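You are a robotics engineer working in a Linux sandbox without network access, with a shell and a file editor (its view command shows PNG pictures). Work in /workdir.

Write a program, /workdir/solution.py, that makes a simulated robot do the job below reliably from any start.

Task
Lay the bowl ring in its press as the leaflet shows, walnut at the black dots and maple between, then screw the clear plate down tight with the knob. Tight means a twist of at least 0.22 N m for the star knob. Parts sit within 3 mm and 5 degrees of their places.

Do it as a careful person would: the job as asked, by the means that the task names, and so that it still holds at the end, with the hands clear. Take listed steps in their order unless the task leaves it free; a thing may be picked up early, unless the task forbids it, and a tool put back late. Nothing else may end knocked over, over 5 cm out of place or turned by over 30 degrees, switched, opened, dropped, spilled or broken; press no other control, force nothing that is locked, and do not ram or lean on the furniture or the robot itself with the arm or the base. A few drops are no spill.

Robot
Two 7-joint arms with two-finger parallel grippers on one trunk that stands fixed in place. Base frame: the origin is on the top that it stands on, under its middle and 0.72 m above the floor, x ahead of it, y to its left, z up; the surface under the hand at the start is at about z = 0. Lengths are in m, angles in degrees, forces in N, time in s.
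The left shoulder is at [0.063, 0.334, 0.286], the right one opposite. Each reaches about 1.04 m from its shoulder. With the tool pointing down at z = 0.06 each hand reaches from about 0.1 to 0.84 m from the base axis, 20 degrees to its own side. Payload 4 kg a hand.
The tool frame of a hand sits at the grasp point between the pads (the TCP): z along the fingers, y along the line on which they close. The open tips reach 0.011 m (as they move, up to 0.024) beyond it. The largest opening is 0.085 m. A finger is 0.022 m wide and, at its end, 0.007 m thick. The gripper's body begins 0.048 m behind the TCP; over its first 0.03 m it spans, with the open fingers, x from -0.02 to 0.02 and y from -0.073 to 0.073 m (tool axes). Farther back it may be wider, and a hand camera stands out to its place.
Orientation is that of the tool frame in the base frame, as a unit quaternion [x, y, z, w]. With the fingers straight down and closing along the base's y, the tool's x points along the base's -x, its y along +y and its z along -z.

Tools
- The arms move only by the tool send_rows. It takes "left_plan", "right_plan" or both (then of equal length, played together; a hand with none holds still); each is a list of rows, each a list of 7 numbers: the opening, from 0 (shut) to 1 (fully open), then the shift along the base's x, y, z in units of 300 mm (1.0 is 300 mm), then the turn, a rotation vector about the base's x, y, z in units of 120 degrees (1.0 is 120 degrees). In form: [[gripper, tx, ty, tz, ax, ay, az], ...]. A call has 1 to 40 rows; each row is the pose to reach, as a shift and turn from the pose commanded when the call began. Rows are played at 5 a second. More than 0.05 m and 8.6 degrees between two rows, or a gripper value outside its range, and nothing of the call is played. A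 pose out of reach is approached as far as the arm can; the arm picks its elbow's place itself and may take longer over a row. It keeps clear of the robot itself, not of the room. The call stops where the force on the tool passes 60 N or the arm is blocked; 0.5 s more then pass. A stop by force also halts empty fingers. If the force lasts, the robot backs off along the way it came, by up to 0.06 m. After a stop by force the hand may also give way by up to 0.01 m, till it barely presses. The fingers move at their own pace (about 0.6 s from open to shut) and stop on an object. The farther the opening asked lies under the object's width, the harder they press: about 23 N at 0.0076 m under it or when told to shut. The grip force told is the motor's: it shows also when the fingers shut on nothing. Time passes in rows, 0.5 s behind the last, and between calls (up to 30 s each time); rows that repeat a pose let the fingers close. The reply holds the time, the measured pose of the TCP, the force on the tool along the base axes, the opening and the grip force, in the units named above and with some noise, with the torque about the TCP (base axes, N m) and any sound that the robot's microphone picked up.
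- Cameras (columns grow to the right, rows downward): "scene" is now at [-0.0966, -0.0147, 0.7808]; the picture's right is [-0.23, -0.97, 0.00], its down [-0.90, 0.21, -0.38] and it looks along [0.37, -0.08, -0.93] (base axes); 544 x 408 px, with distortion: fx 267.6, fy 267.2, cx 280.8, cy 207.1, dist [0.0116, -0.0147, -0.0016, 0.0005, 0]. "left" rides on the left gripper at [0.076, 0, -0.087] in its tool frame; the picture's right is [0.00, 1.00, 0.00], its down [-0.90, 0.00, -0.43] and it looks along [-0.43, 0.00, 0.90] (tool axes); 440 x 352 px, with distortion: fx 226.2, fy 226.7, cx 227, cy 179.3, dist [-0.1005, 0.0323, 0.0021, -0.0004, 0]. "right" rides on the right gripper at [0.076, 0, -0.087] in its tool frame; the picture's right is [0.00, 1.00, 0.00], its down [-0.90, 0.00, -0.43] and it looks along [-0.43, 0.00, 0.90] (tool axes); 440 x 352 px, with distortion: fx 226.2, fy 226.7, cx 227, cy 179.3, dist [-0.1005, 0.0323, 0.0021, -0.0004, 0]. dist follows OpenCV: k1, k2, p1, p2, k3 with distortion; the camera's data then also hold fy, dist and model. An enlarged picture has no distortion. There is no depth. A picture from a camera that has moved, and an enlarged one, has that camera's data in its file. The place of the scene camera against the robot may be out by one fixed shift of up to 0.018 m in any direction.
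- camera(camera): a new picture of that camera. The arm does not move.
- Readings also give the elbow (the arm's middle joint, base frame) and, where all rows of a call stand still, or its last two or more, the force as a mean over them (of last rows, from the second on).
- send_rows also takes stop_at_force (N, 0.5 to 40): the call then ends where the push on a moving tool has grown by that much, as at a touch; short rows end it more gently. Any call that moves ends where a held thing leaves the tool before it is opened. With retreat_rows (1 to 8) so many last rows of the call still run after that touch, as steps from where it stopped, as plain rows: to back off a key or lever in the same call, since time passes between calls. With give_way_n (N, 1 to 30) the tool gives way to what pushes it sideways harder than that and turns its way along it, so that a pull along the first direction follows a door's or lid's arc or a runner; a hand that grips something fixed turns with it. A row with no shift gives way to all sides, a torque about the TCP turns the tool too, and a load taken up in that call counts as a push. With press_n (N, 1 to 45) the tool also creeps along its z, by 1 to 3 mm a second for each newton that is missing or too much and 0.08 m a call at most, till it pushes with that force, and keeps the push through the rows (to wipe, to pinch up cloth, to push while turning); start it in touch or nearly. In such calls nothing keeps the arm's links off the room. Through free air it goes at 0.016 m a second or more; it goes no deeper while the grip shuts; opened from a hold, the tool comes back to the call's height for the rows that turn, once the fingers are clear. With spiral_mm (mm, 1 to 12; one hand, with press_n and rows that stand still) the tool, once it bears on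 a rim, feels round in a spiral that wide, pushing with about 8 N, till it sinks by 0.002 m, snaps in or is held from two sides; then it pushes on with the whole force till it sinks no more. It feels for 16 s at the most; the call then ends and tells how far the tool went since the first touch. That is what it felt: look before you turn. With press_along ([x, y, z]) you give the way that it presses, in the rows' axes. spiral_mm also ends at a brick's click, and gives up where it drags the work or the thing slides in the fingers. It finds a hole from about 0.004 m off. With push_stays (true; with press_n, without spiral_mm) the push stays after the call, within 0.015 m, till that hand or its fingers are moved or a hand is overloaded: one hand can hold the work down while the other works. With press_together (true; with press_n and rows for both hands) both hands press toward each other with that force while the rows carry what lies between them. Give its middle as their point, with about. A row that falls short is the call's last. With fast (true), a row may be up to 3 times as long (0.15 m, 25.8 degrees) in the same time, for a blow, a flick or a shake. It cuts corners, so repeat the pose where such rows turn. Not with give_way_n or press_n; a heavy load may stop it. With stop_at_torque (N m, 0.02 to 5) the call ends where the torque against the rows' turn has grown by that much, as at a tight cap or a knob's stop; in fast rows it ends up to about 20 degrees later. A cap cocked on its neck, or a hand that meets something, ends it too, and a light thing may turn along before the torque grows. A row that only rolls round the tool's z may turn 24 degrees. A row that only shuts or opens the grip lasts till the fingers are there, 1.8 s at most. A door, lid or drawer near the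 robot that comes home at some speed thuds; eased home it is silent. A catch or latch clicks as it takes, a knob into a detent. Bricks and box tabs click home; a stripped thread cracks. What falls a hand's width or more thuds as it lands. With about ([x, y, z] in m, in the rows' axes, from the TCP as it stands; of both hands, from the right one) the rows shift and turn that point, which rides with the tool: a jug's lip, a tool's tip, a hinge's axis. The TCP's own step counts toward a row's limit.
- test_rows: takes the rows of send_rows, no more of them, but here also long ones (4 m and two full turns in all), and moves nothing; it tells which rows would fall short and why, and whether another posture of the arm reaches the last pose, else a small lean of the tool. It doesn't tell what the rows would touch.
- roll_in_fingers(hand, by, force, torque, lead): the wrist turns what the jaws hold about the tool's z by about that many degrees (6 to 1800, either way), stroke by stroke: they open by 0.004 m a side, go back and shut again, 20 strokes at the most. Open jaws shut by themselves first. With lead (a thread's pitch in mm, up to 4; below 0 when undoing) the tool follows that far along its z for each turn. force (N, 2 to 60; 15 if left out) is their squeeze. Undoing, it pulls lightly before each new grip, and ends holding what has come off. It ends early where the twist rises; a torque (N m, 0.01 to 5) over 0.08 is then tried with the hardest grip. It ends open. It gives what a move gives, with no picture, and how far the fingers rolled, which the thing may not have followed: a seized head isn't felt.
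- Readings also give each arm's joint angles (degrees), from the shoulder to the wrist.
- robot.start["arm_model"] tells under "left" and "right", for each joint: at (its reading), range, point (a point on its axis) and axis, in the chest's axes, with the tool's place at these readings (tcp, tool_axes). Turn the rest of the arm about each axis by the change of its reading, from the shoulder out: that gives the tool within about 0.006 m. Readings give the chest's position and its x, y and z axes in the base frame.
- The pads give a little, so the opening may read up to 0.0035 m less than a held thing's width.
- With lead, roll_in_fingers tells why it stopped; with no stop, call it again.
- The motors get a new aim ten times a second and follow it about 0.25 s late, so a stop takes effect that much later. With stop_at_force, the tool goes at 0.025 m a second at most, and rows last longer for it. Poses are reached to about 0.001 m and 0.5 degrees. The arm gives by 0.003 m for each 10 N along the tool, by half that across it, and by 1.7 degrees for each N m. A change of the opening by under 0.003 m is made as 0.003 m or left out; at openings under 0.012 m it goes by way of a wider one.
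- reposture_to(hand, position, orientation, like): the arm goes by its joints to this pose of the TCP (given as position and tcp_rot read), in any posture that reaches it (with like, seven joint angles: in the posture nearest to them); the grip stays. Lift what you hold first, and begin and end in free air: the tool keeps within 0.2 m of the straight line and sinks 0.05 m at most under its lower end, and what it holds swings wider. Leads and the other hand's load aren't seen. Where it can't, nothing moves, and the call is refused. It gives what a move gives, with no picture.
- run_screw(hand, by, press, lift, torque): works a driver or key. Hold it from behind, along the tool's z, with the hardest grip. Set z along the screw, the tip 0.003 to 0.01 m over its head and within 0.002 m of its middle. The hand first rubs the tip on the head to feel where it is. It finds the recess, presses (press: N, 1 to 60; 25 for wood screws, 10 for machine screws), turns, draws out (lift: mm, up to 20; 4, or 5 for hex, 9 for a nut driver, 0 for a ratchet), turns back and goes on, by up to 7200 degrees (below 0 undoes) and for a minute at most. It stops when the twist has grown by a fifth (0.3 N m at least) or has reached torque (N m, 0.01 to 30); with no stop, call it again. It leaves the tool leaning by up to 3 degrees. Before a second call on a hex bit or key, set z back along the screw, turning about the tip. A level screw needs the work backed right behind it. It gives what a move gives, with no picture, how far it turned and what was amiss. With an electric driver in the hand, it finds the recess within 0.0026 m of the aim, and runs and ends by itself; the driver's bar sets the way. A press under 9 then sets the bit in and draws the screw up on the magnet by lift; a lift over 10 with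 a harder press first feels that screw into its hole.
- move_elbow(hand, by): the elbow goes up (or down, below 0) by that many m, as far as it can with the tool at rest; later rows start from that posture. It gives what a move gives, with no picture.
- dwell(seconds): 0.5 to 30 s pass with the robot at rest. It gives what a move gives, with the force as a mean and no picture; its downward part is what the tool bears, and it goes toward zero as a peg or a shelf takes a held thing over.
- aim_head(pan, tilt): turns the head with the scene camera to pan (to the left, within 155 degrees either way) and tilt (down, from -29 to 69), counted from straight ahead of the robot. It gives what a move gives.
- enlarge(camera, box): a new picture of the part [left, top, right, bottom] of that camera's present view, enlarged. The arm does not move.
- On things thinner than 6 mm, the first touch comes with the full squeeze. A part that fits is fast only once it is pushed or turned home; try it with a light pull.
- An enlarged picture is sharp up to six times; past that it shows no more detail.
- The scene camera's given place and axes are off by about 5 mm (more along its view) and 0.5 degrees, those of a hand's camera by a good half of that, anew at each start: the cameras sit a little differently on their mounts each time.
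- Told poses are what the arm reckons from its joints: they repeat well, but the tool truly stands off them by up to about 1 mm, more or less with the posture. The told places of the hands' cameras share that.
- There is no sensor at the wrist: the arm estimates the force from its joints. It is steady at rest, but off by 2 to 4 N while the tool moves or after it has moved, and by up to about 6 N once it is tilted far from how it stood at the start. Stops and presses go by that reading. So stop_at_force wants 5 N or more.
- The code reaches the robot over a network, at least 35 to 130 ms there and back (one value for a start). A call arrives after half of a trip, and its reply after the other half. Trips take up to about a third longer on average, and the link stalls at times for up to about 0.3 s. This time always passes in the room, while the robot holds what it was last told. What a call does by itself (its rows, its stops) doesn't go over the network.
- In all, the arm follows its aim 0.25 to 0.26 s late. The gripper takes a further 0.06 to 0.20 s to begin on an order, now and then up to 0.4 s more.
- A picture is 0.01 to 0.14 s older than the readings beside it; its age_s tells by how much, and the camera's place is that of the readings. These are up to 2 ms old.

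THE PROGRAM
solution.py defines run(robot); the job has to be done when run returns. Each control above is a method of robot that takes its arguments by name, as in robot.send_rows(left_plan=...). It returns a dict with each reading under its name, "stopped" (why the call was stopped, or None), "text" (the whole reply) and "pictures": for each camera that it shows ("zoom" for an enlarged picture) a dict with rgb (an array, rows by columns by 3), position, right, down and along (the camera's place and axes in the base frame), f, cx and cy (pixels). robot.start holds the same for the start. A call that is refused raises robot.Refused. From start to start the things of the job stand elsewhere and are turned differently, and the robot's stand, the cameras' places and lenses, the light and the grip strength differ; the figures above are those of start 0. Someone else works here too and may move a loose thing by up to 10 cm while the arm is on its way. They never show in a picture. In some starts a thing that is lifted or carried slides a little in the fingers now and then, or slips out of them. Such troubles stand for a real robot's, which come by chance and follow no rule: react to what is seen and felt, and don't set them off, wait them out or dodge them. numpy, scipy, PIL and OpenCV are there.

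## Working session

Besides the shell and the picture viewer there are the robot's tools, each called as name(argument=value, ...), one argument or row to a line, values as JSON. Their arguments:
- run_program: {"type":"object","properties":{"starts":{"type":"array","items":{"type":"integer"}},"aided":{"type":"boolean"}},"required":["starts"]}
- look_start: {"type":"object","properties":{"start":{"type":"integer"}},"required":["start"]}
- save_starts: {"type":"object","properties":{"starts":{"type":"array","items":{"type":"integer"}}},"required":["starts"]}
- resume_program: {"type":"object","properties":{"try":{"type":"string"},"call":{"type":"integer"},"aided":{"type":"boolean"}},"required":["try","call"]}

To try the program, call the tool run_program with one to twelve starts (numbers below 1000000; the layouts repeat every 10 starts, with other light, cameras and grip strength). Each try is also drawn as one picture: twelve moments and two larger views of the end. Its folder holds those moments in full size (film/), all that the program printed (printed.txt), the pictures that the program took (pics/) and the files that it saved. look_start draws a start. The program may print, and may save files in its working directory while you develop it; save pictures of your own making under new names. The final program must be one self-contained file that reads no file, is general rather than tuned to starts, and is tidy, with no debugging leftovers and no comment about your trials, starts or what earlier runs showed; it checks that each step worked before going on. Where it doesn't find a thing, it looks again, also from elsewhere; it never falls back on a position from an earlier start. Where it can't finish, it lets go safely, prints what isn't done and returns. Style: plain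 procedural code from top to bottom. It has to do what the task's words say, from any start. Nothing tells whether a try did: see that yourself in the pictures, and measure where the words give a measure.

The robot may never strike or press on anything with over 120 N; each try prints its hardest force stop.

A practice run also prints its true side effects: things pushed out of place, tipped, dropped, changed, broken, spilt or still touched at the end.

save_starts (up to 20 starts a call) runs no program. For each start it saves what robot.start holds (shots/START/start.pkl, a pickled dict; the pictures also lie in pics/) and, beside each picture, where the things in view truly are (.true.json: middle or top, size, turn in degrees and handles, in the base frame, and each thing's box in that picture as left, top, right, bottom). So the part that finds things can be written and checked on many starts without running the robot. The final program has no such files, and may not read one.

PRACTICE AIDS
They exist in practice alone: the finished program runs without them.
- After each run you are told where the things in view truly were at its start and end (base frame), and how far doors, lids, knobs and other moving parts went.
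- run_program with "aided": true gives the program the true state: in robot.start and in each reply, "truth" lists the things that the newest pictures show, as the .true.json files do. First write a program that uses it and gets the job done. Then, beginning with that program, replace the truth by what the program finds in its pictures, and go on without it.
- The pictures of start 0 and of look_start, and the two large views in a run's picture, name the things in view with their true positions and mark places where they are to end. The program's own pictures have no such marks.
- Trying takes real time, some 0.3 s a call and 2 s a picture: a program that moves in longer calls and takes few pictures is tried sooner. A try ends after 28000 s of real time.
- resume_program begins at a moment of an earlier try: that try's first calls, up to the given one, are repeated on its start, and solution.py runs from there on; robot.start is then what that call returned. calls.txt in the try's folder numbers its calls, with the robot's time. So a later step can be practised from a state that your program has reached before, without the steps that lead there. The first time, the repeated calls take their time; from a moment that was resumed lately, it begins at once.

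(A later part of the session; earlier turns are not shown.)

```bash
cd /workdir && cat src/a_head.py src/b_arm.py src/c_move.py
```

```text
"""Lay the segmented bowl ring in its press and screw the clear plate down.

Lengths are in metres, angles in degrees, forces in newtons. A pose is a pair
of a position and a rotation matrix in the base frame.
"""
from collections import Counter
from itertools import combinations, product
from types import SimpleNamespace

import cv2
import numpy as np
from scipy.ndimage import gaussian_filter
from scipy.optimize import least_squares
from scipy.sparse.csgraph import dijkstra
from scipy.spatial.transform import Rotation

# The robot.
SIDE = {"left": 1, "right": -1}
OTHER = {"left": "right", "right": "left"}
SHOULDER = {hand: np.array([0.06, 0.33 * side, 0.2858]) for hand, side in SIDE.items()}
# Where the two arms' columns and the trunk stand on the bench.
POSTS = (*SHOULDER.values(), np.zeros(3))
UPPER_ARM, FOREARM, WRIST_TO_TCP = 0.4208, 0.3144, 0.3095
JOINT_LOW = np.array([-165, -118, -165, 14, -165, -110, -165])
JOINT_HIGH = np.array([165, 118, 165, 141, 165, 110, 165])
# The posture of an arm that is out of the way, and how far to the side its hand then is.
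PARKED, SPAN = np.array([-90, 10, 0, 103, 0, 67, 0.0]), 0.69
FULL_OPENING, SHUT = 0.085, 0.013
FINGER_TIP, FINGER_PLAY = 0.024, 0.0065
# Balls (x, y, z, radius) that cover the hand, in its tool frame, and the trunk.
HAND_BALLS = np.array(
    [[0, 0, z, 0.047] for z in (-0.26, -0.21, -0.16)]
    + [[0, 0, -0.11, 0.043], [0.076, 0, -0.095, 0.028], [-0.05, 0, -0.11, 0.033]]
    + [[0.055, y, -0.165, 0.033] for y in (-0.022, 0.022)]
    + [[0, y, -0.075, 0.032] for y in (-0.042, 0.042)]
    + [[0, y, -0.015, 0.022] for y in (-0.022, 0.022)]
    + [[0, y, 0.012, 0.014] for y in (-0.02, 0.02)])
TRUNK_BALLS = np.array(
    [[0, 0, 0.015, 0.053], [0.045, 0, 0.065, 0.037], [-0.045, 0, 0.09, 0.04],
     [-0.09, 0, 0.11, 0.048], [-0.13, 0, 0.85, 0.13]]
    + [[0.042 - 0.26 * z, 0, z, 0.028] for z in np.arange(0.1, 0.76, 0.04)])

# The bench.
BENCH_HALF_WIDTH, BENCH_DEPTH = 0.58, 0.86
LEAFLET_HALF_WIDTH, LEAFLET_HEIGHT, LEAFLET_DEPTH, LEAFLET_LEAN = 0.21, 0.265, 0.195, 28.7
SHELF_DEPTH, SHELF_UNDERSIDE = 0.155, 0.55
# The least heights at which the tool travels and at which a held part is carried.
HOVER, CARRY = 0.125, 0.098
PITCHES = (0, 13, 26, 39, 52)
# How far a part that cannot be gripped where it lies is drawn over the bench.
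DRAG = 0.045
# Thresholds on the tints, against the blue top, of wood and brass and of red plastic.
WARM, RED = 0.44, 0.25
# How well the edges of a part's shape have to fit a picture.
GOOD_FIT, POOR_FIT = 0.53, 0.45

# The press.
BOARD_HALF, BOARD_TOP, FENCE_TOP, ROD_TOP = 0.095, 0.018, 0.025, 0.074
DOT_CIRCLE, DOT_RADIUS, SLOT_CIRCLE = 0.072, 0.0044, 0.04975
RING_TOP, PLATE_TOP, BOSS_TOP = 0.04, 0.05, 0.068
# How far outside its slot a segment is first put down.
OVER_FENCE = 0.005
SCAN_HALF, SCAN_HEIGHT = 0.125, 0.1
KNOB_WIDTH, THREAD_PITCH_MM = 0.043, 1.25
# In N m: the 0.22 that count as tight, and a margin for the error of the arm's estimate.
TIGHTEN_TO = 0.22 + 0.18
WOODS, LIGHT_KINDS = ("walnut", "maple"), ("maple", "plate")
CLUTTER_CELL, BENCH_CELL = 0.002, 0.005
MISHAPS_PER_STEP = 15
NO_POINTS, NO_BALLS = np.zeros((0, 3)), np.zeros((0, 4))


class Trouble(Exception):
    """A step did not work."""


class NoWay(Trouble):
    """The robot could not begin what was asked."""


# ---------------------------------------------------------------- geometry

def turn(axes, angles):
    return Rotation.from_euler(axes, angles, degrees=True).as_matrix()


def level(heading):
    """Horizontal unit vector."""
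    return np.array([np.cos(np.radians(heading)), np.sin(np.radians(heading)), 0.0])


def heading_of(vector):
    return np.degrees(np.arctan2(vector[1], vector[0]))


def wrap(angle, period=360):
    return (angle + period / 2) % period - period / 2


def up(height):
    return np.array([0.0, 0.0, height])


def apart(one, other):
    """Distance as seen from above."""
    return np.linalg.norm((one - other)[..., :2], axis=-1)


def tool_axes(closing, pitch=0):
    """Fingers that close along a direction and point down, or lean so that the camera rises."""
    down = closing[2] * closing - up(1)
    down /= np.linalg.norm(down)
    return np.c_[np.cross(closing, down), closing, down] @ turn("Y", pitch)


# ---------------------------------------------------------------- arm planning

def arm_chain(hand, joints):
    """Elbow, wrist, TCP and tool axes for each row of joint angles."""
    q = np.atleast_2d(joints) * np.array([-1, 0, 1, 0, 1, 0, 1]) * SIDE[hand]
    q[:, 1::2] = np.atleast_2d(joints)[:, 1::2]
    q[:, 6] += 180
    axes = turn("ZY", q[:, :2])
    elbow = SHOULDER[hand] + UPPER_ARM * axes[:, :, 2]
    axes = axes @ turn("ZY", q[:, 2:4])
    wrist = elbow + FOREARM * axes[:, :, 2]
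    axes = axes @ turn("ZYZ", q[:, 4:])
    return elbow, wrist, wrist + WRIST_TO_TCP * axes[:, :, 2], axes


def solve_arm(hand, position, axes, swivel):
    """Joint angles for a tool pose, the elbow swung aside by swivel; None out of reach."""
    reach = position - WRIST_TO_TCP * axes[:, 2] - SHOULDER[hand]
    length = np.linalg.norm(reach)
    if not 0.24 < length < UPPER_ARM + FOREARM:
        return None
    line = reach / length
    over = up(1) - line[2] * line
    over /= np.linalg.norm(over)
    out = level(swivel)[0] * over + level(swivel)[1] * np.cross(over, line)
    part = (UPPER_ARM ** 2 - FOREARM ** 2 + length ** 2) / (2 * length)
    upper = part * line + np.sqrt(UPPER_ARM ** 2 - part ** 2) * out
    frame, q = np.eye(3), []
    for link, near in ((upper, heading_of(reach)), (reach - upper, 0), (axes[:, 2], 0)):
        link = frame.T @ link
        twist, bend = heading_of(link), heading_of([link[2], np.hypot(link[0], link[1])])
        if abs(wrap(twist - near)) > 90:
            twist, bend = wrap(twist + 180), -bend
        q += [twist, bend]
        frame = frame @ turn("ZY", [twist, bend])
    q = np.array(q + [heading_of(-frame.T @ axes[:, 0])])
    q[::2] *= SIDE[hand] * np.array([-1, 1, 1, 1])
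    return q if np.all((q > JOINT_LOW) & (q < JOINT_HIGH)) else None


def column_balls(hand):
    return np.array([[*SHOULDER[hand][:2], z, 0.05 if z < 0.25 else 0.065]
                     for z in np.linspace(0.03, 0.286, 8)])


def arm_balls(hand, joints, tool_balls):
    """Centres and radii of balls that cover the moving links; the hand's come last."""
    elbow, wrist, tcp, axes = arm_chain(hand, joints)
    links = [SHOULDER[hand] + t * (elbow - SHOULDER[hand]) for t in np.linspace(0.2, 1, 7)]
    links += [elbow + t * (wrist - elbow) for t in np.linspace(0.2, 1, 5)]
    tool = tcp[:, None] + np.einsum("nij,kj->nki", axes, tool_balls[:, :3])
    radii = [0.052] * 6 + [0.065] + [0.047] * 4 + [0.056] + list(tool_balls[:, 3])
    return np.concatenate([np.stack(links, 1), tool], 1), np.array(radii)


def ball_gap(centres, radii, balls):
    gaps = np.linalg.norm(centres[:, :, None] - balls[:, :3], axis=3) - balls[:, 3]
    return (gaps.min(2) - radii).min(1)


def clearance(job, hand, joints, other_joints=None):
    """Least distance of the arm from the room and the rest of the robot, for each posture."""
    tool_balls = np.vstack([HAND_BALLS, job.load])
    centres, radii = arm_balls(hand, joints, tool_balls)
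    other = OTHER[hand]
    if other_joints is None:
        other_joints = job.reading[other + "_joint angles"]
    theirs, their_radii = arm_balls(other, other_joints, HAND_BALLS)
    robot = np.vstack([TRUNK_BALLS, column_balls(other), np.c_[theirs[0], their_radii]])
    rod = np.array([[*job.press[:2], ROD_TOP - 0.005, 0.005], [*job.press[:2], PLATE_TOP, 0.02]])
    tool = np.arange(len(radii) - len(tool_balls), len(radii))
    body = tool[tool_balls[:, 2] < -0.05]
    floor = np.where(np.abs(centres - job.press)[..., :2].max(2) < BOARD_HALF + 0.01, RING_TOP, 0)
    gaps = [ball_gap(centres, radii, robot),
            ball_gap(centres[:, tool], radii[tool], column_balls(hand)),
            ball_gap(centres[:, body], radii[body] - 0.012, rod[:1 + job.plate_on]),
            (centres[..., 2] - radii - floor)[:, body].min(1)]
    z = centres[..., 2]
    to_wall = (job.wall.middle - centres) @ job.wall.normal
    room = np.minimum(to_wall, np.maximum(to_wall - SHELF_DEPTH, SHELF_UNDERSIDE - z))
    offset = centres - job.leaflet.middle
    behind = offset @ job.leaflet.normal
    aside = np.abs(offset @ np.cross(up(1), job.leaflet.normal))
    face = z * level(LEAFLET_LEAN)[1] - behind * level(LEAFLET_LEAN)[0]
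    leaflet = np.max([face, z - LEAFLET_HEIGHT, aside - job.leaflet.half_width,
                      behind - LEAFLET_DEPTH], axis=0)
    gaps.append((np.minimum(room, leaflet) - radii).min(1))
    return np.min(gaps, axis=0)


def best_posture(job, hand, positions, axes):
    """A near posture that serves for all positions, and its cost.

    The elbow should be high, the arm well clear of everything and the wrist not bent backward.
    Reaching round behind the trunk is a last resort.
    """
    best = (None, np.inf)
    for swivel in (0, -12, 12, -25, 25, -40, 40, -55, 55):
        cost = abs(swivel) / 25
        if cost >= best[1]:
            break
        joints = [solve_arm(hand, position, axes, swivel) for position in np.atleast_2d(positions)]
        if all(q is not None for q in joints) and np.ptp(joints, axis=0).max() < 45:
            gap = clearance(job, hand, np.array(joints), PARKED).min()
            cost += 150 * max(0, 0.025 - gap) + 4 * (joints[0][5] < 10) + 10 * (joints[0][0] > 120)
            cost += np.abs(joints[0] - job.reading[hand + "_joint angles"]).max() / 300
            if gap > 0.004 and cost < best[1]:
                best = (joints[0], cost)
    return best


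def leg_is_clear(job, hand, start, end, margin, floor):
    """Whether the straight way between two postures, joint by joint, is free."""
    steps = np.linspace(0, 1, 3 + int(np.abs(end - start).max() / 2.5))[:, None]
    joints = start + steps * (end - start)
    _, _, tcp, axes = arm_chain(hand, joints)
    load = tcp[:, 2:] + axes[:, 2] @ job.load[:, :3].T - job.load[:, 3]
    bow = np.linalg.norm(tcp - tcp[0] - steps * (tcp[-1] - tcp[0]), axis=1).max()
    lowest = max(floor, min(tcp[0, 2], tcp[-1, 2]) - 0.035)
    if bow > 0.13 or tcp[:, 2].min() < lowest or np.any(load < 0.04):
        return False
    gaps = clearance(job, hand, joints)
    away = np.minimum(steps, 1 - steps)[:, 0] * np.abs(end - start).max()
    return bool(np.all(gaps >= np.minimum(0.015, margin + away * 0.0005)))


def random_waypoint(job, hand, start, goal):
    """A posture that unfolds from either end, or one with the tool down somewhere on the way.

    That way runs either straight or in an arc round the shoulder.
    """
    random = job.random
    share = random.choice([0, 1, random.random()])
    if random.random() < 0.25:
        q = (start, goal)[round(share)] + random.normal(0, 8, 7)
        q[1] -= random.uniform(0, 30)
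        q[3:6] += random.random(3) * (PARKED - q)[3:6]
        return np.clip(q, JOINT_LOW + 3, JOINT_HIGH - 3)
    ends = arm_chain(hand, np.array([start, goal]))[2]
    position = ends[0] + share * (ends[1] - ends[0]) + random.normal(0, 0.1, 3)
    if random.random() < 0.4:
        swing = start[0] + share * (goal[0] - start[0]) + random.normal(0, 25)
        position = SHOULDER[hand] + random.uniform(0.2, 0.55) * level(-SIDE[hand] * swing)
    position[1:] = np.clip(position[1], -SPAN, SPAN), random.uniform(HOVER + 0.012, 0.3)
    axes = tool_axes(level(heading_of(position - SHOULDER[hand]) - 90))
    q = solve_arm(hand, position, axes, random.normal(0, 22))
    if q is not None:
        q[6] = start[6] + random.random() * (goal[6] - start[6])
    return q


def plan_route(job, hand, goal, roundabout):
    """Postures that lead from the present one to the goal, found on a random road map."""
    nodes = [np.array(job.reading[hand + "_joint angles"], float), goal]
    ends = arm_chain(hand, np.array(nodes))[2]
    margin = min(0.015, clearance(job, hand, np.array(nodes)).min() - 0.004)
    floor = min(HOVER + 0.012, ends[:, 2].min()) - 0.01
    checked = {(0, 1): False} if roundabout else {}
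    for count in (2, 30, 70, 140):
        while len(nodes) < count:
            q = random_waypoint(job, hand, *nodes[:2])
            if q is not None and clearance(job, hand, q)[0] > 0.02:
                if arm_chain(hand, q)[2][0, 2] > HOVER + 0.012:
                    nodes.append(q)
        steps = np.abs(np.array(nodes)[:, None] - np.array(nodes))
        costs = steps.max(2) + 0.2 * steps.sum(2) + 15
        while True:
            for (i, j), clear in checked.items():
                if not clear:
                    costs[i, j] = costs[j, i] = 0
            before = dijkstra(costs, indices=1, return_predecessors=True)[1]
            if before[0] < 0:
                break
            path = [0]
            while path[-1] != 1:
                path.append(int(before[path[-1]]))
            legs = list(zip(path, path[1:]))
            for i, j in legs:
                if (i, j) not in checked:
                    checked[i, j] = leg_is_clear(job, hand, nodes[i], nodes[j], margin, floor)
            if all(checked[leg] for leg in legs):
                return [nodes[i] for i in path[1:]]
    raise NoWay(f"the {hand} arm has no clear way")


# ---------------------------------------------------------------- moving

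def tool_pose(job, hand):
    return (np.array(job.reading[hand + "_position"]),
            Rotation.from_quat(job.reading[hand + "_tcp_rot"]).as_matrix())


def call(job, control, **arguments):
    try:
        return getattr(job.robot, control)(**arguments)
    except job.robot.Refused as refusal:
        raise NoWay(f"{control} was refused: {refusal}")


def command(job, hand, control, aim=None, **arguments):
    """Call a control that moves a hand; keep the readings and the pose that it now aims at."""
    if control != "send_rows":
        arguments["hand"] = hand
    reply = call(job, control, **arguments)
    job.reading.update(reply)
    stopped = reply["stopped"]
    arrived = aim is not None and not stopped and "out of reach" not in reply["text"]
    job.aim[hand] = aim if arrived else tool_pose(job, hand)
    guarded = any(key.startswith(("stop_at", "press_n", "torque")) for key in arguments)
    if stopped and ("left the tool" in stopped or not guarded):
        raise Trouble(stopped)
    return reply


def travel(job, hand, goal):
    """Go through free air to a posture; where the arm refuses a way, look for another."""
    if goal is None:
        raise Trouble(f"the {hand} arm cannot reach there")
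    for attempt in range(5):
        try:
            for q in plan_route(job, hand, goal, roundabout=attempt > 0):
                (position,), (axes,) = arm_chain(hand, q)[2:]
                command(job, hand, "reposture_to", (position, axes), position=position.tolist(),
                        orientation=Rotation.from_matrix(axes).as_quat().tolist(), like=q.tolist())
            return
        except NoWay:
            continue
    raise Trouble(f"the {hand} arm has no clear way")


def play(job, hand, shifts, twists, aim=None, **options):
    """Play rows of shifts and turns from the commanded pose."""
    opening = np.full(len(shifts), job.opening[hand] / FULL_OPENING)
    options[hand + "_plan"] = np.c_[opening, shifts / 0.3, twists / 120].tolist()
    return command(job, hand, "send_rows", aim, **options)


def move(job, hand, position, axes=None, rest=0, **options):
    """Move the tool in a straight line."""
    start, start_axes = job.aim[hand]
    axes = start_axes if axes is None else axes
    shift = position - start
    twist = Rotation.from_matrix(axes @ start_axes.T).as_rotvec(degrees=True)
    count = int(max(np.linalg.norm(shift) / 0.02, np.linalg.norm(twist) / 6) + 1)
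    shares = np.minimum(np.arange(1, count + rest + 1) / count, 1)[:, None]
    reply = play(job, hand, shares * shift, shares * twist, (position, axes), **options)
    if reply["stopped"] and shift.any():
        share = (job.aim[hand][0] - start) @ shift / (shift @ shift)
        job.aim[hand] = (start + share * shift, axes)
    return reply


def set_opening(job, hand, width):
    job.opening[hand] = width
    move(job, hand, job.aim[hand][0], rest=2)
    return job.reading[hand + "_width"]


def park(job, hand):
    """Swing an arm out to its side, away from the work."""
    if np.abs(job.reading[hand + "_joint angles"] - PARKED).max() > 10:
        travel(job, hand, PARKED)


def posture_over(job, hand, point, height, pitches=(0, 20, 40), headings=range(0, 360, 30)):
    """A near and easy posture with the tool aimed at a point from that far above, or None."""
    best = (None, np.inf)
    for pitch, heading in product(pitches, headings):
        if pitch / 8 < best[1]:
            axes = tool_axes(level(heading), pitch)
            q, cost = best_posture(job, hand, point - height * axes[:, 2], axes)
            best = min(best, (q, cost + pitch / 8), key=lambda option: option[1])
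    return best[0]
```

```bash
cd /workdir && cat src/d_see.py src/e_parts.py
```

```text
# ---------------------------------------------------------------- pictures

def project(picture, points):
    """Pixels at which points of the base frame show."""
    offset = np.asarray(points, float) - picture["position"]
    depth = np.maximum(offset @ picture["along"], 1e-3)
    x, y = offset @ picture["right"] / depth, offset @ picture["down"] / depth
    if "dist" in picture:
        k1, k2, p1, p2, k3 = picture["dist"]
        r2 = np.minimum(x * x + y * y, 2.5)
        gain = 1 + r2 * (k1 + r2 * (k2 + r2 * k3))
        x, y = (x * gain + 2 * p1 * x * y + p2 * (r2 + 2 * x * x),
                y * gain + 2 * p2 * x * y + p1 * (r2 + 2 * y * y))
    return np.stack([picture["f"] * x + picture["cx"],
                     picture.get("fy", picture["f"]) * y + picture["cy"]], -1)


def sample(image, pixels):
    """An image's values at a grid of pixels; NaN outside it."""
    pixels = np.clip(pixels, -9999, 9999).astype(np.float32)
    return cv2.remap(image.astype(np.float32), pixels[..., 0], pixels[..., 1], cv2.INTER_LINEAR,
                     borderValue=(np.nan,) * 4)


def remounted(picture, error):
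    """The picture with its camera shifted and turned by a mounting error, in its own axes."""
    axes = np.c_[picture["right"], picture["down"], picture["along"]]
    right, down, along = (axes @ Rotation.from_rotvec(error[3:]).as_matrix()).T
    return dict(picture, position=picture["position"] + axes @ error[:3],
                right=right, down=down, along=along)


def take_picture(job, camera, target=None, radius=None):
    """A whole picture, or one enlarged to show that radius around a target."""
    if target is None:
        picture = call(job, "camera", camera=camera)["pictures"][camera]
    else:
        lens = camera_now(job, camera)
        height, width = lens["rgb"].shape[:2]
        half = lens["f"] * radius / ((target - lens["position"]) @ lens["along"])
        half = np.minimum(half * np.array([width / height, 1]), [width / 2, height / 2])
        middle = np.clip(project(lens, target), half, np.array([width, height]) - half)
        box = np.clip(np.r_[middle - half, middle + half], 0, [width, height] * 2)
        picture = call(job, "enlarge", camera=camera, box=box.round().tolist())["pictures"]["zoom"]
    picture = remounted(picture, job.mount_error[camera])
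    if camera != "scene":
        picture["fingers"] = finger_mask(job, camera, picture)
    return picture


def finger_mask(job, hand, picture):
    """The pixels of a hand camera's picture that its own fingers cover."""
    half = job.reading[hand + "_width"] / 2
    tip = FINGER_TIP - 0.012 * (2 * half / FULL_OPENING) ** 3
    finger = [(half - 0.002, tip), (half + 0.007, tip), (half + 0.02, tip - 0.03),
              (half + 0.03, -0.05), (half - 0.002, tip - 0.04)]
    palm = finger[2:] + [(0, -0.05), (0, -0.04)]
    bodies = [np.array([[x, side * y, z] for y, z in outline for x in (-0.018, 0.012)])
              for side in (1, -1) for outline in (finger, palm)]
    return np.any([fill_outline(picture, placed(body, tool_pose(job, hand))) for body in bodies], 0)


def camera_now(job, camera):
    """The data of a camera as it stands, worked out from an earlier picture."""
    lens = job.lens[camera]
    if camera == "scene":
        return lens
    position, axes = tool_pose(job, camera)
    return dict(lens, position=position + axes @ lens["position"],
                **{key: axes @ lens[key] for key in ("right", "down", "along")})


def ground_grid(middle, half_x, half_y, cell):
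    """A level grid of points; rows run along x, columns along y."""
    x, y = np.meshgrid(np.arange(-half_x, half_x, cell), np.arange(-half_y, half_y, cell),
                       indexing="ij")
    return middle + np.stack([x, y, np.zeros_like(x)], -1)


def disc(size):
    return cv2.getStructuringElement(cv2.MORPH_ELLIPSE, (size, size))


def tints(rgb):
    """Red over blue, red over green and brightness, as logarithms."""
    red, green, blue = np.moveaxis(np.log(rgb.astype(np.float32) + 4), 2, 0)
    overexposed = rgb[..., 0] > 247
    red = np.where(overexposed, np.maximum(red, green + 0.8 * (green - blue)), red)
    return np.stack([red - blue, red - green, green], -1)


def tints_against_bench(picture):
    """The picture's tints less those of the blue bench top, which cancels the light's cast."""
    image = tints(picture["rgb"])
    pixels = image.reshape(-1, 3)
    pixels = pixels[pixels[:, 2] > np.percentile(pixels[:, 2], 20)]
    blue = pixels[pixels[:, 0] < np.percentile(pixels[:, 0], 4) + 0.17]
    return image - np.median(blue, axis=0)


def fill_outline(picture, points):
    """Mask of the pixels that a convex body covers."""
    mask = np.zeros(picture["rgb"].shape[:2], np.uint8)
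    pixels = np.clip(project(picture, points), -3000, 3000)
    return cv2.fillConvexPoly(mask, cv2.convexHull((pixels * 8).round().astype(np.int32)), 1,
                              shift=3) > 0


def prism(outline, *heights):
    return np.array([[x, y, z] for z in heights for x, y in outline])


def polygon(radius, corners, first=0.0):
    return [radius * level(first + 360 * k / corners)[:2] for k in range(corners)]


def placed(points, pose):
    return pose[0] + points @ pose[1].T


# ---------------------------------------------------------------- the room and the press

def strongest_line(points, length):
    """The line across the view, of at most that length, which most points lie on."""
    best = (0, None)
    for heading in np.arange(-30, 30.1, 1.0):
        ahead, aside = points @ level(heading), points @ level(heading + 90)
        for distance in np.unique((ahead / 0.004).round()) * 0.004:
            on = np.sort(aside[np.abs(ahead - distance) < 0.005])
            if len(on) > best[0]:
                counts = np.searchsorted(on, on + length) - np.arange(len(on))
                first = int(counts.argmax())
                if counts[first] > best[0]:
                    best = (counts[first], (heading, distance, on[first:first + counts[first]]))
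    if best[0] < 30:
        return None
    heading, distance, on = best[1]
    middle = distance * level(heading) + (on[0] + on[-1]) / 2 * level(heading + 90)
    return SimpleNamespace(middle=middle, normal=level(heading), half_width=length - np.ptp(on) / 2)


def find_room(picture):
    """The wall and the foot of the leaflet: where the blue bench top ends, away from the robot."""
    grid = ground_grid(np.array([0.65, 0, 0]), 0.4, 0.9, 0.005)
    view = sample(tints_against_bench(picture), project(picture, grid))
    blue = (view[..., 0] < 0.2) & (view[..., 2] > -0.8)
    ends = blue[:-11] & blue[2:-9] & blue[3:-8] & ~blue[4:-7] & ~blue[5:-6]
    white = (view[5:-6, :, 0] < 0.55) & (view[5:-6, :, 2] > 0.3)
    wood = view[11:, :, 0] > 0.65
    points = grid[2:-9]
    return strongest_line(points[ends & wood & ~white], 2.0), \
        strongest_line(points[ends & white], 2 * LEAFLET_HALF_WIDTH + 0.01)


def find_press(picture):
    """The middle of the press: a white hub and a white fence on a yellow board."""
    cell = 0.004
    grid = ground_grid(np.array([0.25, 0, FENCE_TOP]), 0.45, 0.7, cell)
    warm = np.nan_to_num(sample(tints_against_bench(picture), project(picture, grid))[..., 0])
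    radius = apart(ground_grid(np.zeros(3), 0.102, 0.102, cell), -cell / 2)
    bands = [cv2.filter2D(warm, -1, band / band.sum(), borderType=cv2.BORDER_CONSTANT)
             for band in (np.float32((radius > a) & (radius < b))
                          for a, b in ((0, 0.03), (0.042, 0.06), (0.069, 0.079), (0.087, 0.096)))]
    score = np.minimum(bands[1], bands[3]) - np.maximum(bands[0], bands[2])
    best = np.unravel_index(score.argmax(), score.shape)
    return grid[best] * [1, 1, 0] if score[best] > 0.15 else None


def find_dots(picture, middle):
    """The places of the four black dots on the fence, in their order; None if unseen."""
    cell = 0.0007
    grid = ground_grid(middle + up(FENCE_TOP), 0.12, 0.12, cell)
    view = sample(picture["rgb"].max(2), project(picture, grid))
    view = np.nan_to_num(view, nan=np.nanmedian(view))
    around = cv2.morphologyEx(view, cv2.MORPH_CLOSE, disc(19))
    dark = cv2.GaussianBlur(1 - view / np.maximum(around, 1), (0, 0), 3)
    peaks = (dark == cv2.dilate(dark, np.ones((15, 15)))) & (dark > 0.4)
    peaks &= np.abs(apart(grid, middle) - DOT_CIRCLE) < 0.04
    spots = []
    for row, column in np.argwhere(peaks):
        window = np.s_[max(row - 9, 0):row + 10, max(column - 9, 0):column + 10]
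        weight = np.clip((0.7 - view[window] / around[row, column]) / 0.3, 0, 1)
        if 0.5 < weight.sum() * cell ** 2 / (np.pi * DOT_RADIUS ** 2) < 1.6:
            spots.append(np.tensordot(weight, grid[window], 2) / weight.sum())
    for four in combinations(spots, 4):
        centre = np.mean(four, axis=0)
        four = np.array(sorted(four, key=lambda spot: heading_of(spot - centre)))
        headings = np.array([heading_of(spot - centre) for spot in four]) - 90 * np.arange(4)
        if np.ptp(headings) < 3 and np.allclose(np.linalg.norm(four - centre, axis=1),
                                                DOT_CIRCLE, atol=0.004):
            return four
    return None


# ---------------------------------------------------------------- the loose parts

def shape_of(kind):
    """The body of a part that the fingers take: a prism about the part's origin.

    A segment's x points at its long side. Depth is how far the finger tips go
    past the origin; the foot is what the part stands on.
    """
    if kind == "plate":
        return SimpleNamespace(outline=polygon(0.0177, 24), half=0.009, depth=0.005, radius=0.071,
                               foot=prism(polygon(0.071, 12), -0.019), period=10)
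    if kind == "knob":
        star = [(0.0201 + 0.0016 * np.cos(np.radians(6 * a))) * level(a)[:2]
                for a in range(0, 360, 10)]
        foot = np.vstack([prism(polygon(0.0087, 12), -0.0165), prism(polygon(0.0215, 12), -0.0065)])
        return SimpleNamespace(outline=star, half=0.0065, depth=0.008, radius=0.022, foot=foot,
                               period=60)
    trapezoid = [(0.014, -0.026), (0.014, 0.026), (-0.014, 0.0144), (-0.014, -0.0144)]
    return SimpleNamespace(outline=trapezoid, half=0.011, depth=0.001, radius=0.03,
                           foot=prism(trapezoid, -0.011), period=360)


def rest_height(kind, axes):
    """How high a part's origin is when it touches a level top, turned like that."""
    return -(np.vstack([corners_of(kind), shape_of(kind).foot]) @ axes[2]).min()


def corners_of(kind):
    shape = shape_of(kind)
    return prism(shape.outline, -shape.half, shape.half)


def press_pose(job):
    return job.press, turn("Z", job.press_heading)


def press_mask(job, picture):
    press = press_pose(job)
    board = prism(polygon(np.sqrt(2) * (BOARD_HALF + 0.001), 4, 45), 0, BOARD_TOP)
    ring = prism(polygon(0.07, 8, 22.5), BOARD_TOP, BOARD_TOP + 0.022)
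    return fill_outline(picture, placed(board, press)) | fill_outline(picture, placed(ring, press))


def redness(tint):
    return tint[..., 1] - 0.4 * tint[..., 0]


def glow(tint):
    """How unlike the bench and the robot a tint is; even under a sheen, walnut stays reddish."""
    return tint[..., 0] + np.clip(2.5 * (redness(tint) - 0.03), 0, 0.15)


def red_patches(view, cell):
    """Where a view from above is red, or is the collar amid the red."""
    size = 2 * round(0.011 / cell) + 1
    return cv2.morphologyEx(np.uint8(redness(view) > RED), cv2.MORPH_CLOSE, disc(size)) > 0


def wood_of(tint):
    return "walnut" if redness(tint) - 0.04 * tint[2] > 0.045 else "maple"


def kind_of(tint):
    """The part that has these tints against the bench."""
    if redness(tint) > RED:
        return "knob"
    is_brass = tint[0] > 0.76 and tint[0] - 0.3 * tint[2] > 0.68
    return "plate" if is_brass and wood_of(tint) == "maple" else wood_of(tint)


def beyond_leaflet(job, points):
    """Which points lie over or under the leaflet."""
    offset = points - job.leaflet.middle
    return (offset @ job.leaflet.normal > 0) & (
        np.abs(offset @ np.cross(up(1), job.leaflet.normal)) < job.leaflet.half_width)


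def spot_parts(job, picture):
    """The loose parts that a picture shows on the bench: rough place, likely kind, and light."""
    cell = 0.002
    grid = ground_grid(np.array([0.25, 0, 0.014]), 0.55, 0.9, cell)
    pixels = project(picture, grid)
    view = cv2.GaussianBlur(sample(tints_against_bench(picture), pixels), (0, 0), 0.7)
    hidden = beyond_leaflet(job, grid) | ~(sample(press_mask(job, picture), pixels) < 0.5)
    to_wall = (job.wall.middle - grid) @ job.wall.normal
    hidden |= (to_wall < 0.02) | (to_wall > BENCH_DEPTH)
    hidden |= np.abs((grid - job.press) @ np.cross(up(1), job.wall.normal)) > BENCH_HALF_WIDTH
    unseen = ~(sample(picture.get("fingers", picture["rgb"][..., 0] < 0), pixels) < 0.5)
    warm = (glow(view) > WARM) & (view[..., 2] > -1.5) | red_patches(view, cell)
    solid = cv2.morphologyEx(np.uint8(warm & ~hidden & ~unseen), cv2.MORPH_OPEN, disc(7))
    count, labels, boxes, _ = cv2.connectedComponentsWithStats(solid)
    spots = []
    for label in range(1, count):
        left, top, wide, high, area = boxes[label]
        if not 3.5e-4 < area * cell ** 2 < 7e-3 or max(wide, high) * cell > 0.14:
            continue
        window = np.s_[max(top - 12, 0):top + high + 12, max(left - 12, 0):left + wide + 12]
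        blob = np.uint8(labels[window] == label)
        if np.sum(cv2.dilate(blob, disc(7)) & unseen[window]) > 4:
            continue
        around = view[window][(cv2.dilate(blob, disc(21)) > cv2.dilate(blob, disc(7)))
                              & ~hidden[window] & ~unseen[window]]
        bench = around[around[:, 0] < 0.2]
        on_bench = len(bench) > 0.25 * len(around)
        light = np.array([0, 0, 0.5 * np.median(bench[:, 2]) if on_bench else 0])
        points, colours = grid[window][blob > 0], view[window][blob > 0] - light
        lengthwise = np.linalg.svd(points - points.mean(0), full_matrices=False)[0][:, 0]
        pieces = max(1, round(area * cell ** 2 / 1.8e-3))
        for piece in np.array_split(np.argsort(lengthwise), pieces):
            tint = np.median(colours[piece], axis=0)
            kind = kind_of(tint)
            on_plate = kind in LIGHT_KINDS and np.mean(around[:, 0] < WARM) > 0.7
            if (on_bench or on_plate) and tint[2] > -1.1:
                position = points[piece].mean(0)
                spots.append(SimpleNamespace(kind=kind, position=position, light=light))
    return spots


def match_outline(job, picture, kind, near):
    """Poses near a place whose outlines cover a part's tint, ranked for each way of resting."""
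    cell, height = 0.001, 0.014
    grid = ground_grid(near * [1, 1, 0] + up(height), 0.06, 0.06, cell)
    pixels = project(picture, grid)
    view = sample(tints_against_bench(picture), pixels)
    votes = np.clip((glow(view) - WARM + 0.08) / 0.1, -1, 1)
    votes[redness(view) > RED] = -1
    votes[~(view[..., 2] > -1.6)] = -0.1
    if kind == "knob":
        votes = 2 * np.float32(red_patches(view, cell)) - 1
    votes[~(sample(press_mask(job, picture), pixels) < 0.5)] = -0.1
    votes = np.nan_to_num(votes)
    eye, matches = picture["position"], []
    for rest in rests_of(kind):
        origin, found = grid[60, 60] * [1, 1, 0] + up(rest_height(kind, rest)), []
        for heading in range(0, shape_of(kind).period if abs(rest[2, 2]) > 0.99 else 360, 10):
            pose = (origin, turn("Z", heading) @ rest)
            corners = placed(corners_of(kind), pose)
            flat = eye + (corners - eye) * (height - eye[2]) / (corners[:, 2:] - eye[2])
            outline = ((flat - grid[15, 15])[:, 1::-1] / cell * 8).round().astype(np.int32)
            body = cv2.fillConvexPoly(np.zeros((91, 91), np.float32), cv2.convexHull(outline), 1,
                                      shift=3)
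            template = body - 0.5 * (cv2.dilate(body, disc(7)) - body)
            scores = cv2.matchTemplate(votes, template, cv2.TM_CCORR)
            row, column = np.unravel_index(scores.argmax(), scores.shape)
            found.append(SimpleNamespace(
                kind=kind, score=scores[row, column], axes=pose[1],
                position=origin + cell * np.array([row - 15, column - 15, 0]),
                cover=np.mean(votes[row:row + 91, column:column + 91][body > 0] > 0)))
        peaks = [match for k, match in enumerate(found)
                 if match.score >= max(found[k - 1].score, found[(k + 1) % len(found)].score)]
        for rank, match in enumerate(sorted(peaks, key=lambda match: -match.score)[:4]):
            match.rank = rank
            matches.append(match)
    return matches


def visible_edges(kind, pose, eye):
    """Points on the edges that show from the eye, and the edges' directions, in part axes."""
    shape, corners = shape_of(kind), corners_of(kind)
    eye, count = (eye - pose[0]) @ pose[1], len(shape.outline)
    after = (np.arange(count) + 1) % count
    normals = np.cross(corners[after] - corners[:count], up(1))
    facing = np.sum(normals * (eye - corners[:count]), axis=1) > 0
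    edges = []
    for i, j in enumerate(after):
        if facing[i] or eye[2] < -shape.half:
            edges.append(corners[[i, j]])
        if facing[i] or eye[2] > shape.half:
            edges.append(corners[[count + i, count + j]])
        if facing[i] != facing[j] or (count == 4 and facing[i]):
            edges.append(corners[[j, count + j]])
    if kind == "plate":
        hole = prism(polygon(0.0043, 16), shape.half, shape.half)
        edges += [hole[[i, i + 1]] for i in range(16)]
    points, directions = [], []
    for start, end in edges:
        pieces = 1 + int(np.linalg.norm(end - start) / 0.0025)
        points += [start + (k + 0.5) / pieces * (end - start) for k in range(pieces)]
        directions += [(end - start) / np.linalg.norm(end - start)] * pieces
    return np.array(points), np.array(directions)


def fit_edges(picture, kind, pose, slides, hinge, reach):
    """Slide a part along two directions and turn it about an axis till its edges fit the picture.

    Gives the pose and a measure of the fit between 0 and 1.
    """
    log = np.log(picture["rgb"].astype(np.float32) + 15)
    colours = np.stack([log.mean(2), 1.5 * (log[..., 0] - log[..., 2]),
                        2.5 * (log[..., 0] + log[..., 2] - 2 * log[..., 1]) / 2], -1)
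    scale = picture["f"] / ((pose[0] - picture["position"]) @ picture["along"])
    step = min(0.001, reach / 3)
    while step > 0.00008:
        blur = max(0.9, 0.5 * step * scale)
        smooth = cv2.GaussianBlur(colours, (0, 0), blur)
        slope_v, slope_u = np.gradient(smooth * 2.5 * blur, axis=(0, 1))
        points, directions = visible_edges(kind, pose, picture["position"])
        offsets = np.arange(-round(reach / step), round(reach / step) + 1) * step
        trials = np.stack(np.meshgrid(offsets, offsets, offsets), -1).reshape(-1, 3)
        positions = pose[0] + trials[:, :2] @ np.array(slides)
        all_axes = Rotation.from_rotvec(trials[:, 2:] / 0.028 * hinge).as_matrix() @ pose[1]
        pixels, ahead = (project(picture, positions[:, None] + p @ all_axes.transpose(0, 2, 1))
                         for p in (points, points + 0.001 * directions))
        along = ahead - pixels
        along /= np.linalg.norm(along, axis=2, keepdims=True) + 1e-9
        across = sample(slope_u, pixels) * along[..., 1:] - sample(slope_v, pixels) * along[..., :1]
        contrast = np.nan_to_num(np.linalg.norm(across, axis=2))
        scores = np.mean(contrast / (contrast + 0.2), axis=1)
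        best = int(scores.argmax())
        pose, reach, step = (positions[best], all_axes[best]), 1.6 * step, 0.4 * step
    return pose, scores[best]


def rests_of(kind):
    """The ways in which a part can rest on a level top, the proper one first."""
    if kind in WOODS:
        return [np.eye(3)] + [turn("YZ", [90, -face]) for face in (0, 180, 112.5)]
    if kind == "knob":
        return [np.eye(3), turn("Y", 180)] + [turn("YZ", [tilt, spin]) for tilt in (38, 90)
                                              for spin in (0, 20, 40)]
    return [np.eye(3)]


def knob_likeness(picture, pose):
    """How well the red star and the dark collar, posed like that, agree with the picture."""
    rim = np.array(shape_of("knob").outline)
    lobes = [np.vstack([np.roll(rim, 3 - k, axis=0)[:7], [0, 0]]) for k in range(0, len(rim), 6)]
    star = np.any([fill_outline(picture, placed(prism(lobe, -0.0065, 0.0065), pose))
                   for lobe in lobes], axis=0)
    collar = fill_outline(picture, placed(prism(polygon(0.0087, 12), -0.0165, -0.0065), pose))
    if (picture["position"] - pose[0]) @ pose[1][:, 2] < -0.0065:
        star &= ~collar
    collar &= ~star
    image = tints_against_bench(picture)
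    is_red = (redness(image) > RED) & fill_outline(picture, placed(2 * corners_of("knob"), pose))
    is_grey = ((image[..., 0] > 0.15) | (image[..., 2] < -0.5)) & ~is_red
    wrong = np.sum(star != is_red) + 0.5 * (np.sum(collar & ~is_grey) - np.sum(collar & is_grey))
    return 1 - wrong / max(is_red.sum(), 1)


def is_level(part):
    return part.axes[2, 2] > 0.995


def locate_part(job, picture, spot):
    """The kind and exact pose of a part that was spotted in a picture; None if no shape fits.

    Where parts touch, the best outline may straddle them, so lesser ones are tried after it.
    """
    kinds = LIGHT_KINDS if spot.kind in LIGHT_KINDS else [spot.kind]
    matches = sum((match_outline(job, picture, kind, spot.position) for kind in kinds), [])
    enough = 0.8 * max(match.score for match in matches)
    matches, fitted = [match for match in matches if match.cover > 0.7 and match.score > enough], []
    for part in sorted(matches, key=lambda match: match.rank):
        if part.rank > 0 and any(match.fit > GOOD_FIT for match in fitted):
            break
        pose = (part.position, part.axes)
        pose, part.fit = fit_edges(picture, part.kind, pose, np.eye(3)[:2], up(1), 0.004)
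        if part.kind == "knob":
            for hinge, reach in ((pose[1][:, 2], 0.005), (up(1), 0.002)):
                pose, part.fit = fit_edges(picture, "knob", pose, np.eye(3)[:2], hinge, reach)
            part.fit *= knob_likeness(picture, pose)
        part.position, part.axes = pose
        part.fit += 0.03 * is_level(part) - 0.05 * (part.kind != spot.kind)
        if part.rank == 0 or part.fit > GOOD_FIT:
            fitted.append(part)
    if not fitted:
        return None
    part = max(fitted, key=lambda match: match.fit)
    part.others = [(m.kind, round(float(m.fit), 2)) for m in fitted if m is not part]  #DEV
    image, pose = tints_against_bench(picture), (part.position, part.axes)
    core, own = (fill_outline(picture, placed(scale * corners_of(part.kind), pose))
                 for scale in (0.8, 1.15))
    if not core.any():
        return None
    if part.kind in WOODS:
        part.kind = wood_of(np.median(image[core], axis=0) - spot.light)
    grid = ground_grid(part.position * [1, 1, 0] + up(BOARD_TOP), 0.06, 0.06, CLUTTER_CELL)
    pixels = project(picture, grid)
    view = sample(image, pixels)
    own |= picture.get("fingers", False)
    part.clutter = grid[(view[..., 0] > WARM) & (view[..., 2] > -1.1) & (sample(own, pixels) < 0.5)]
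    return part
```

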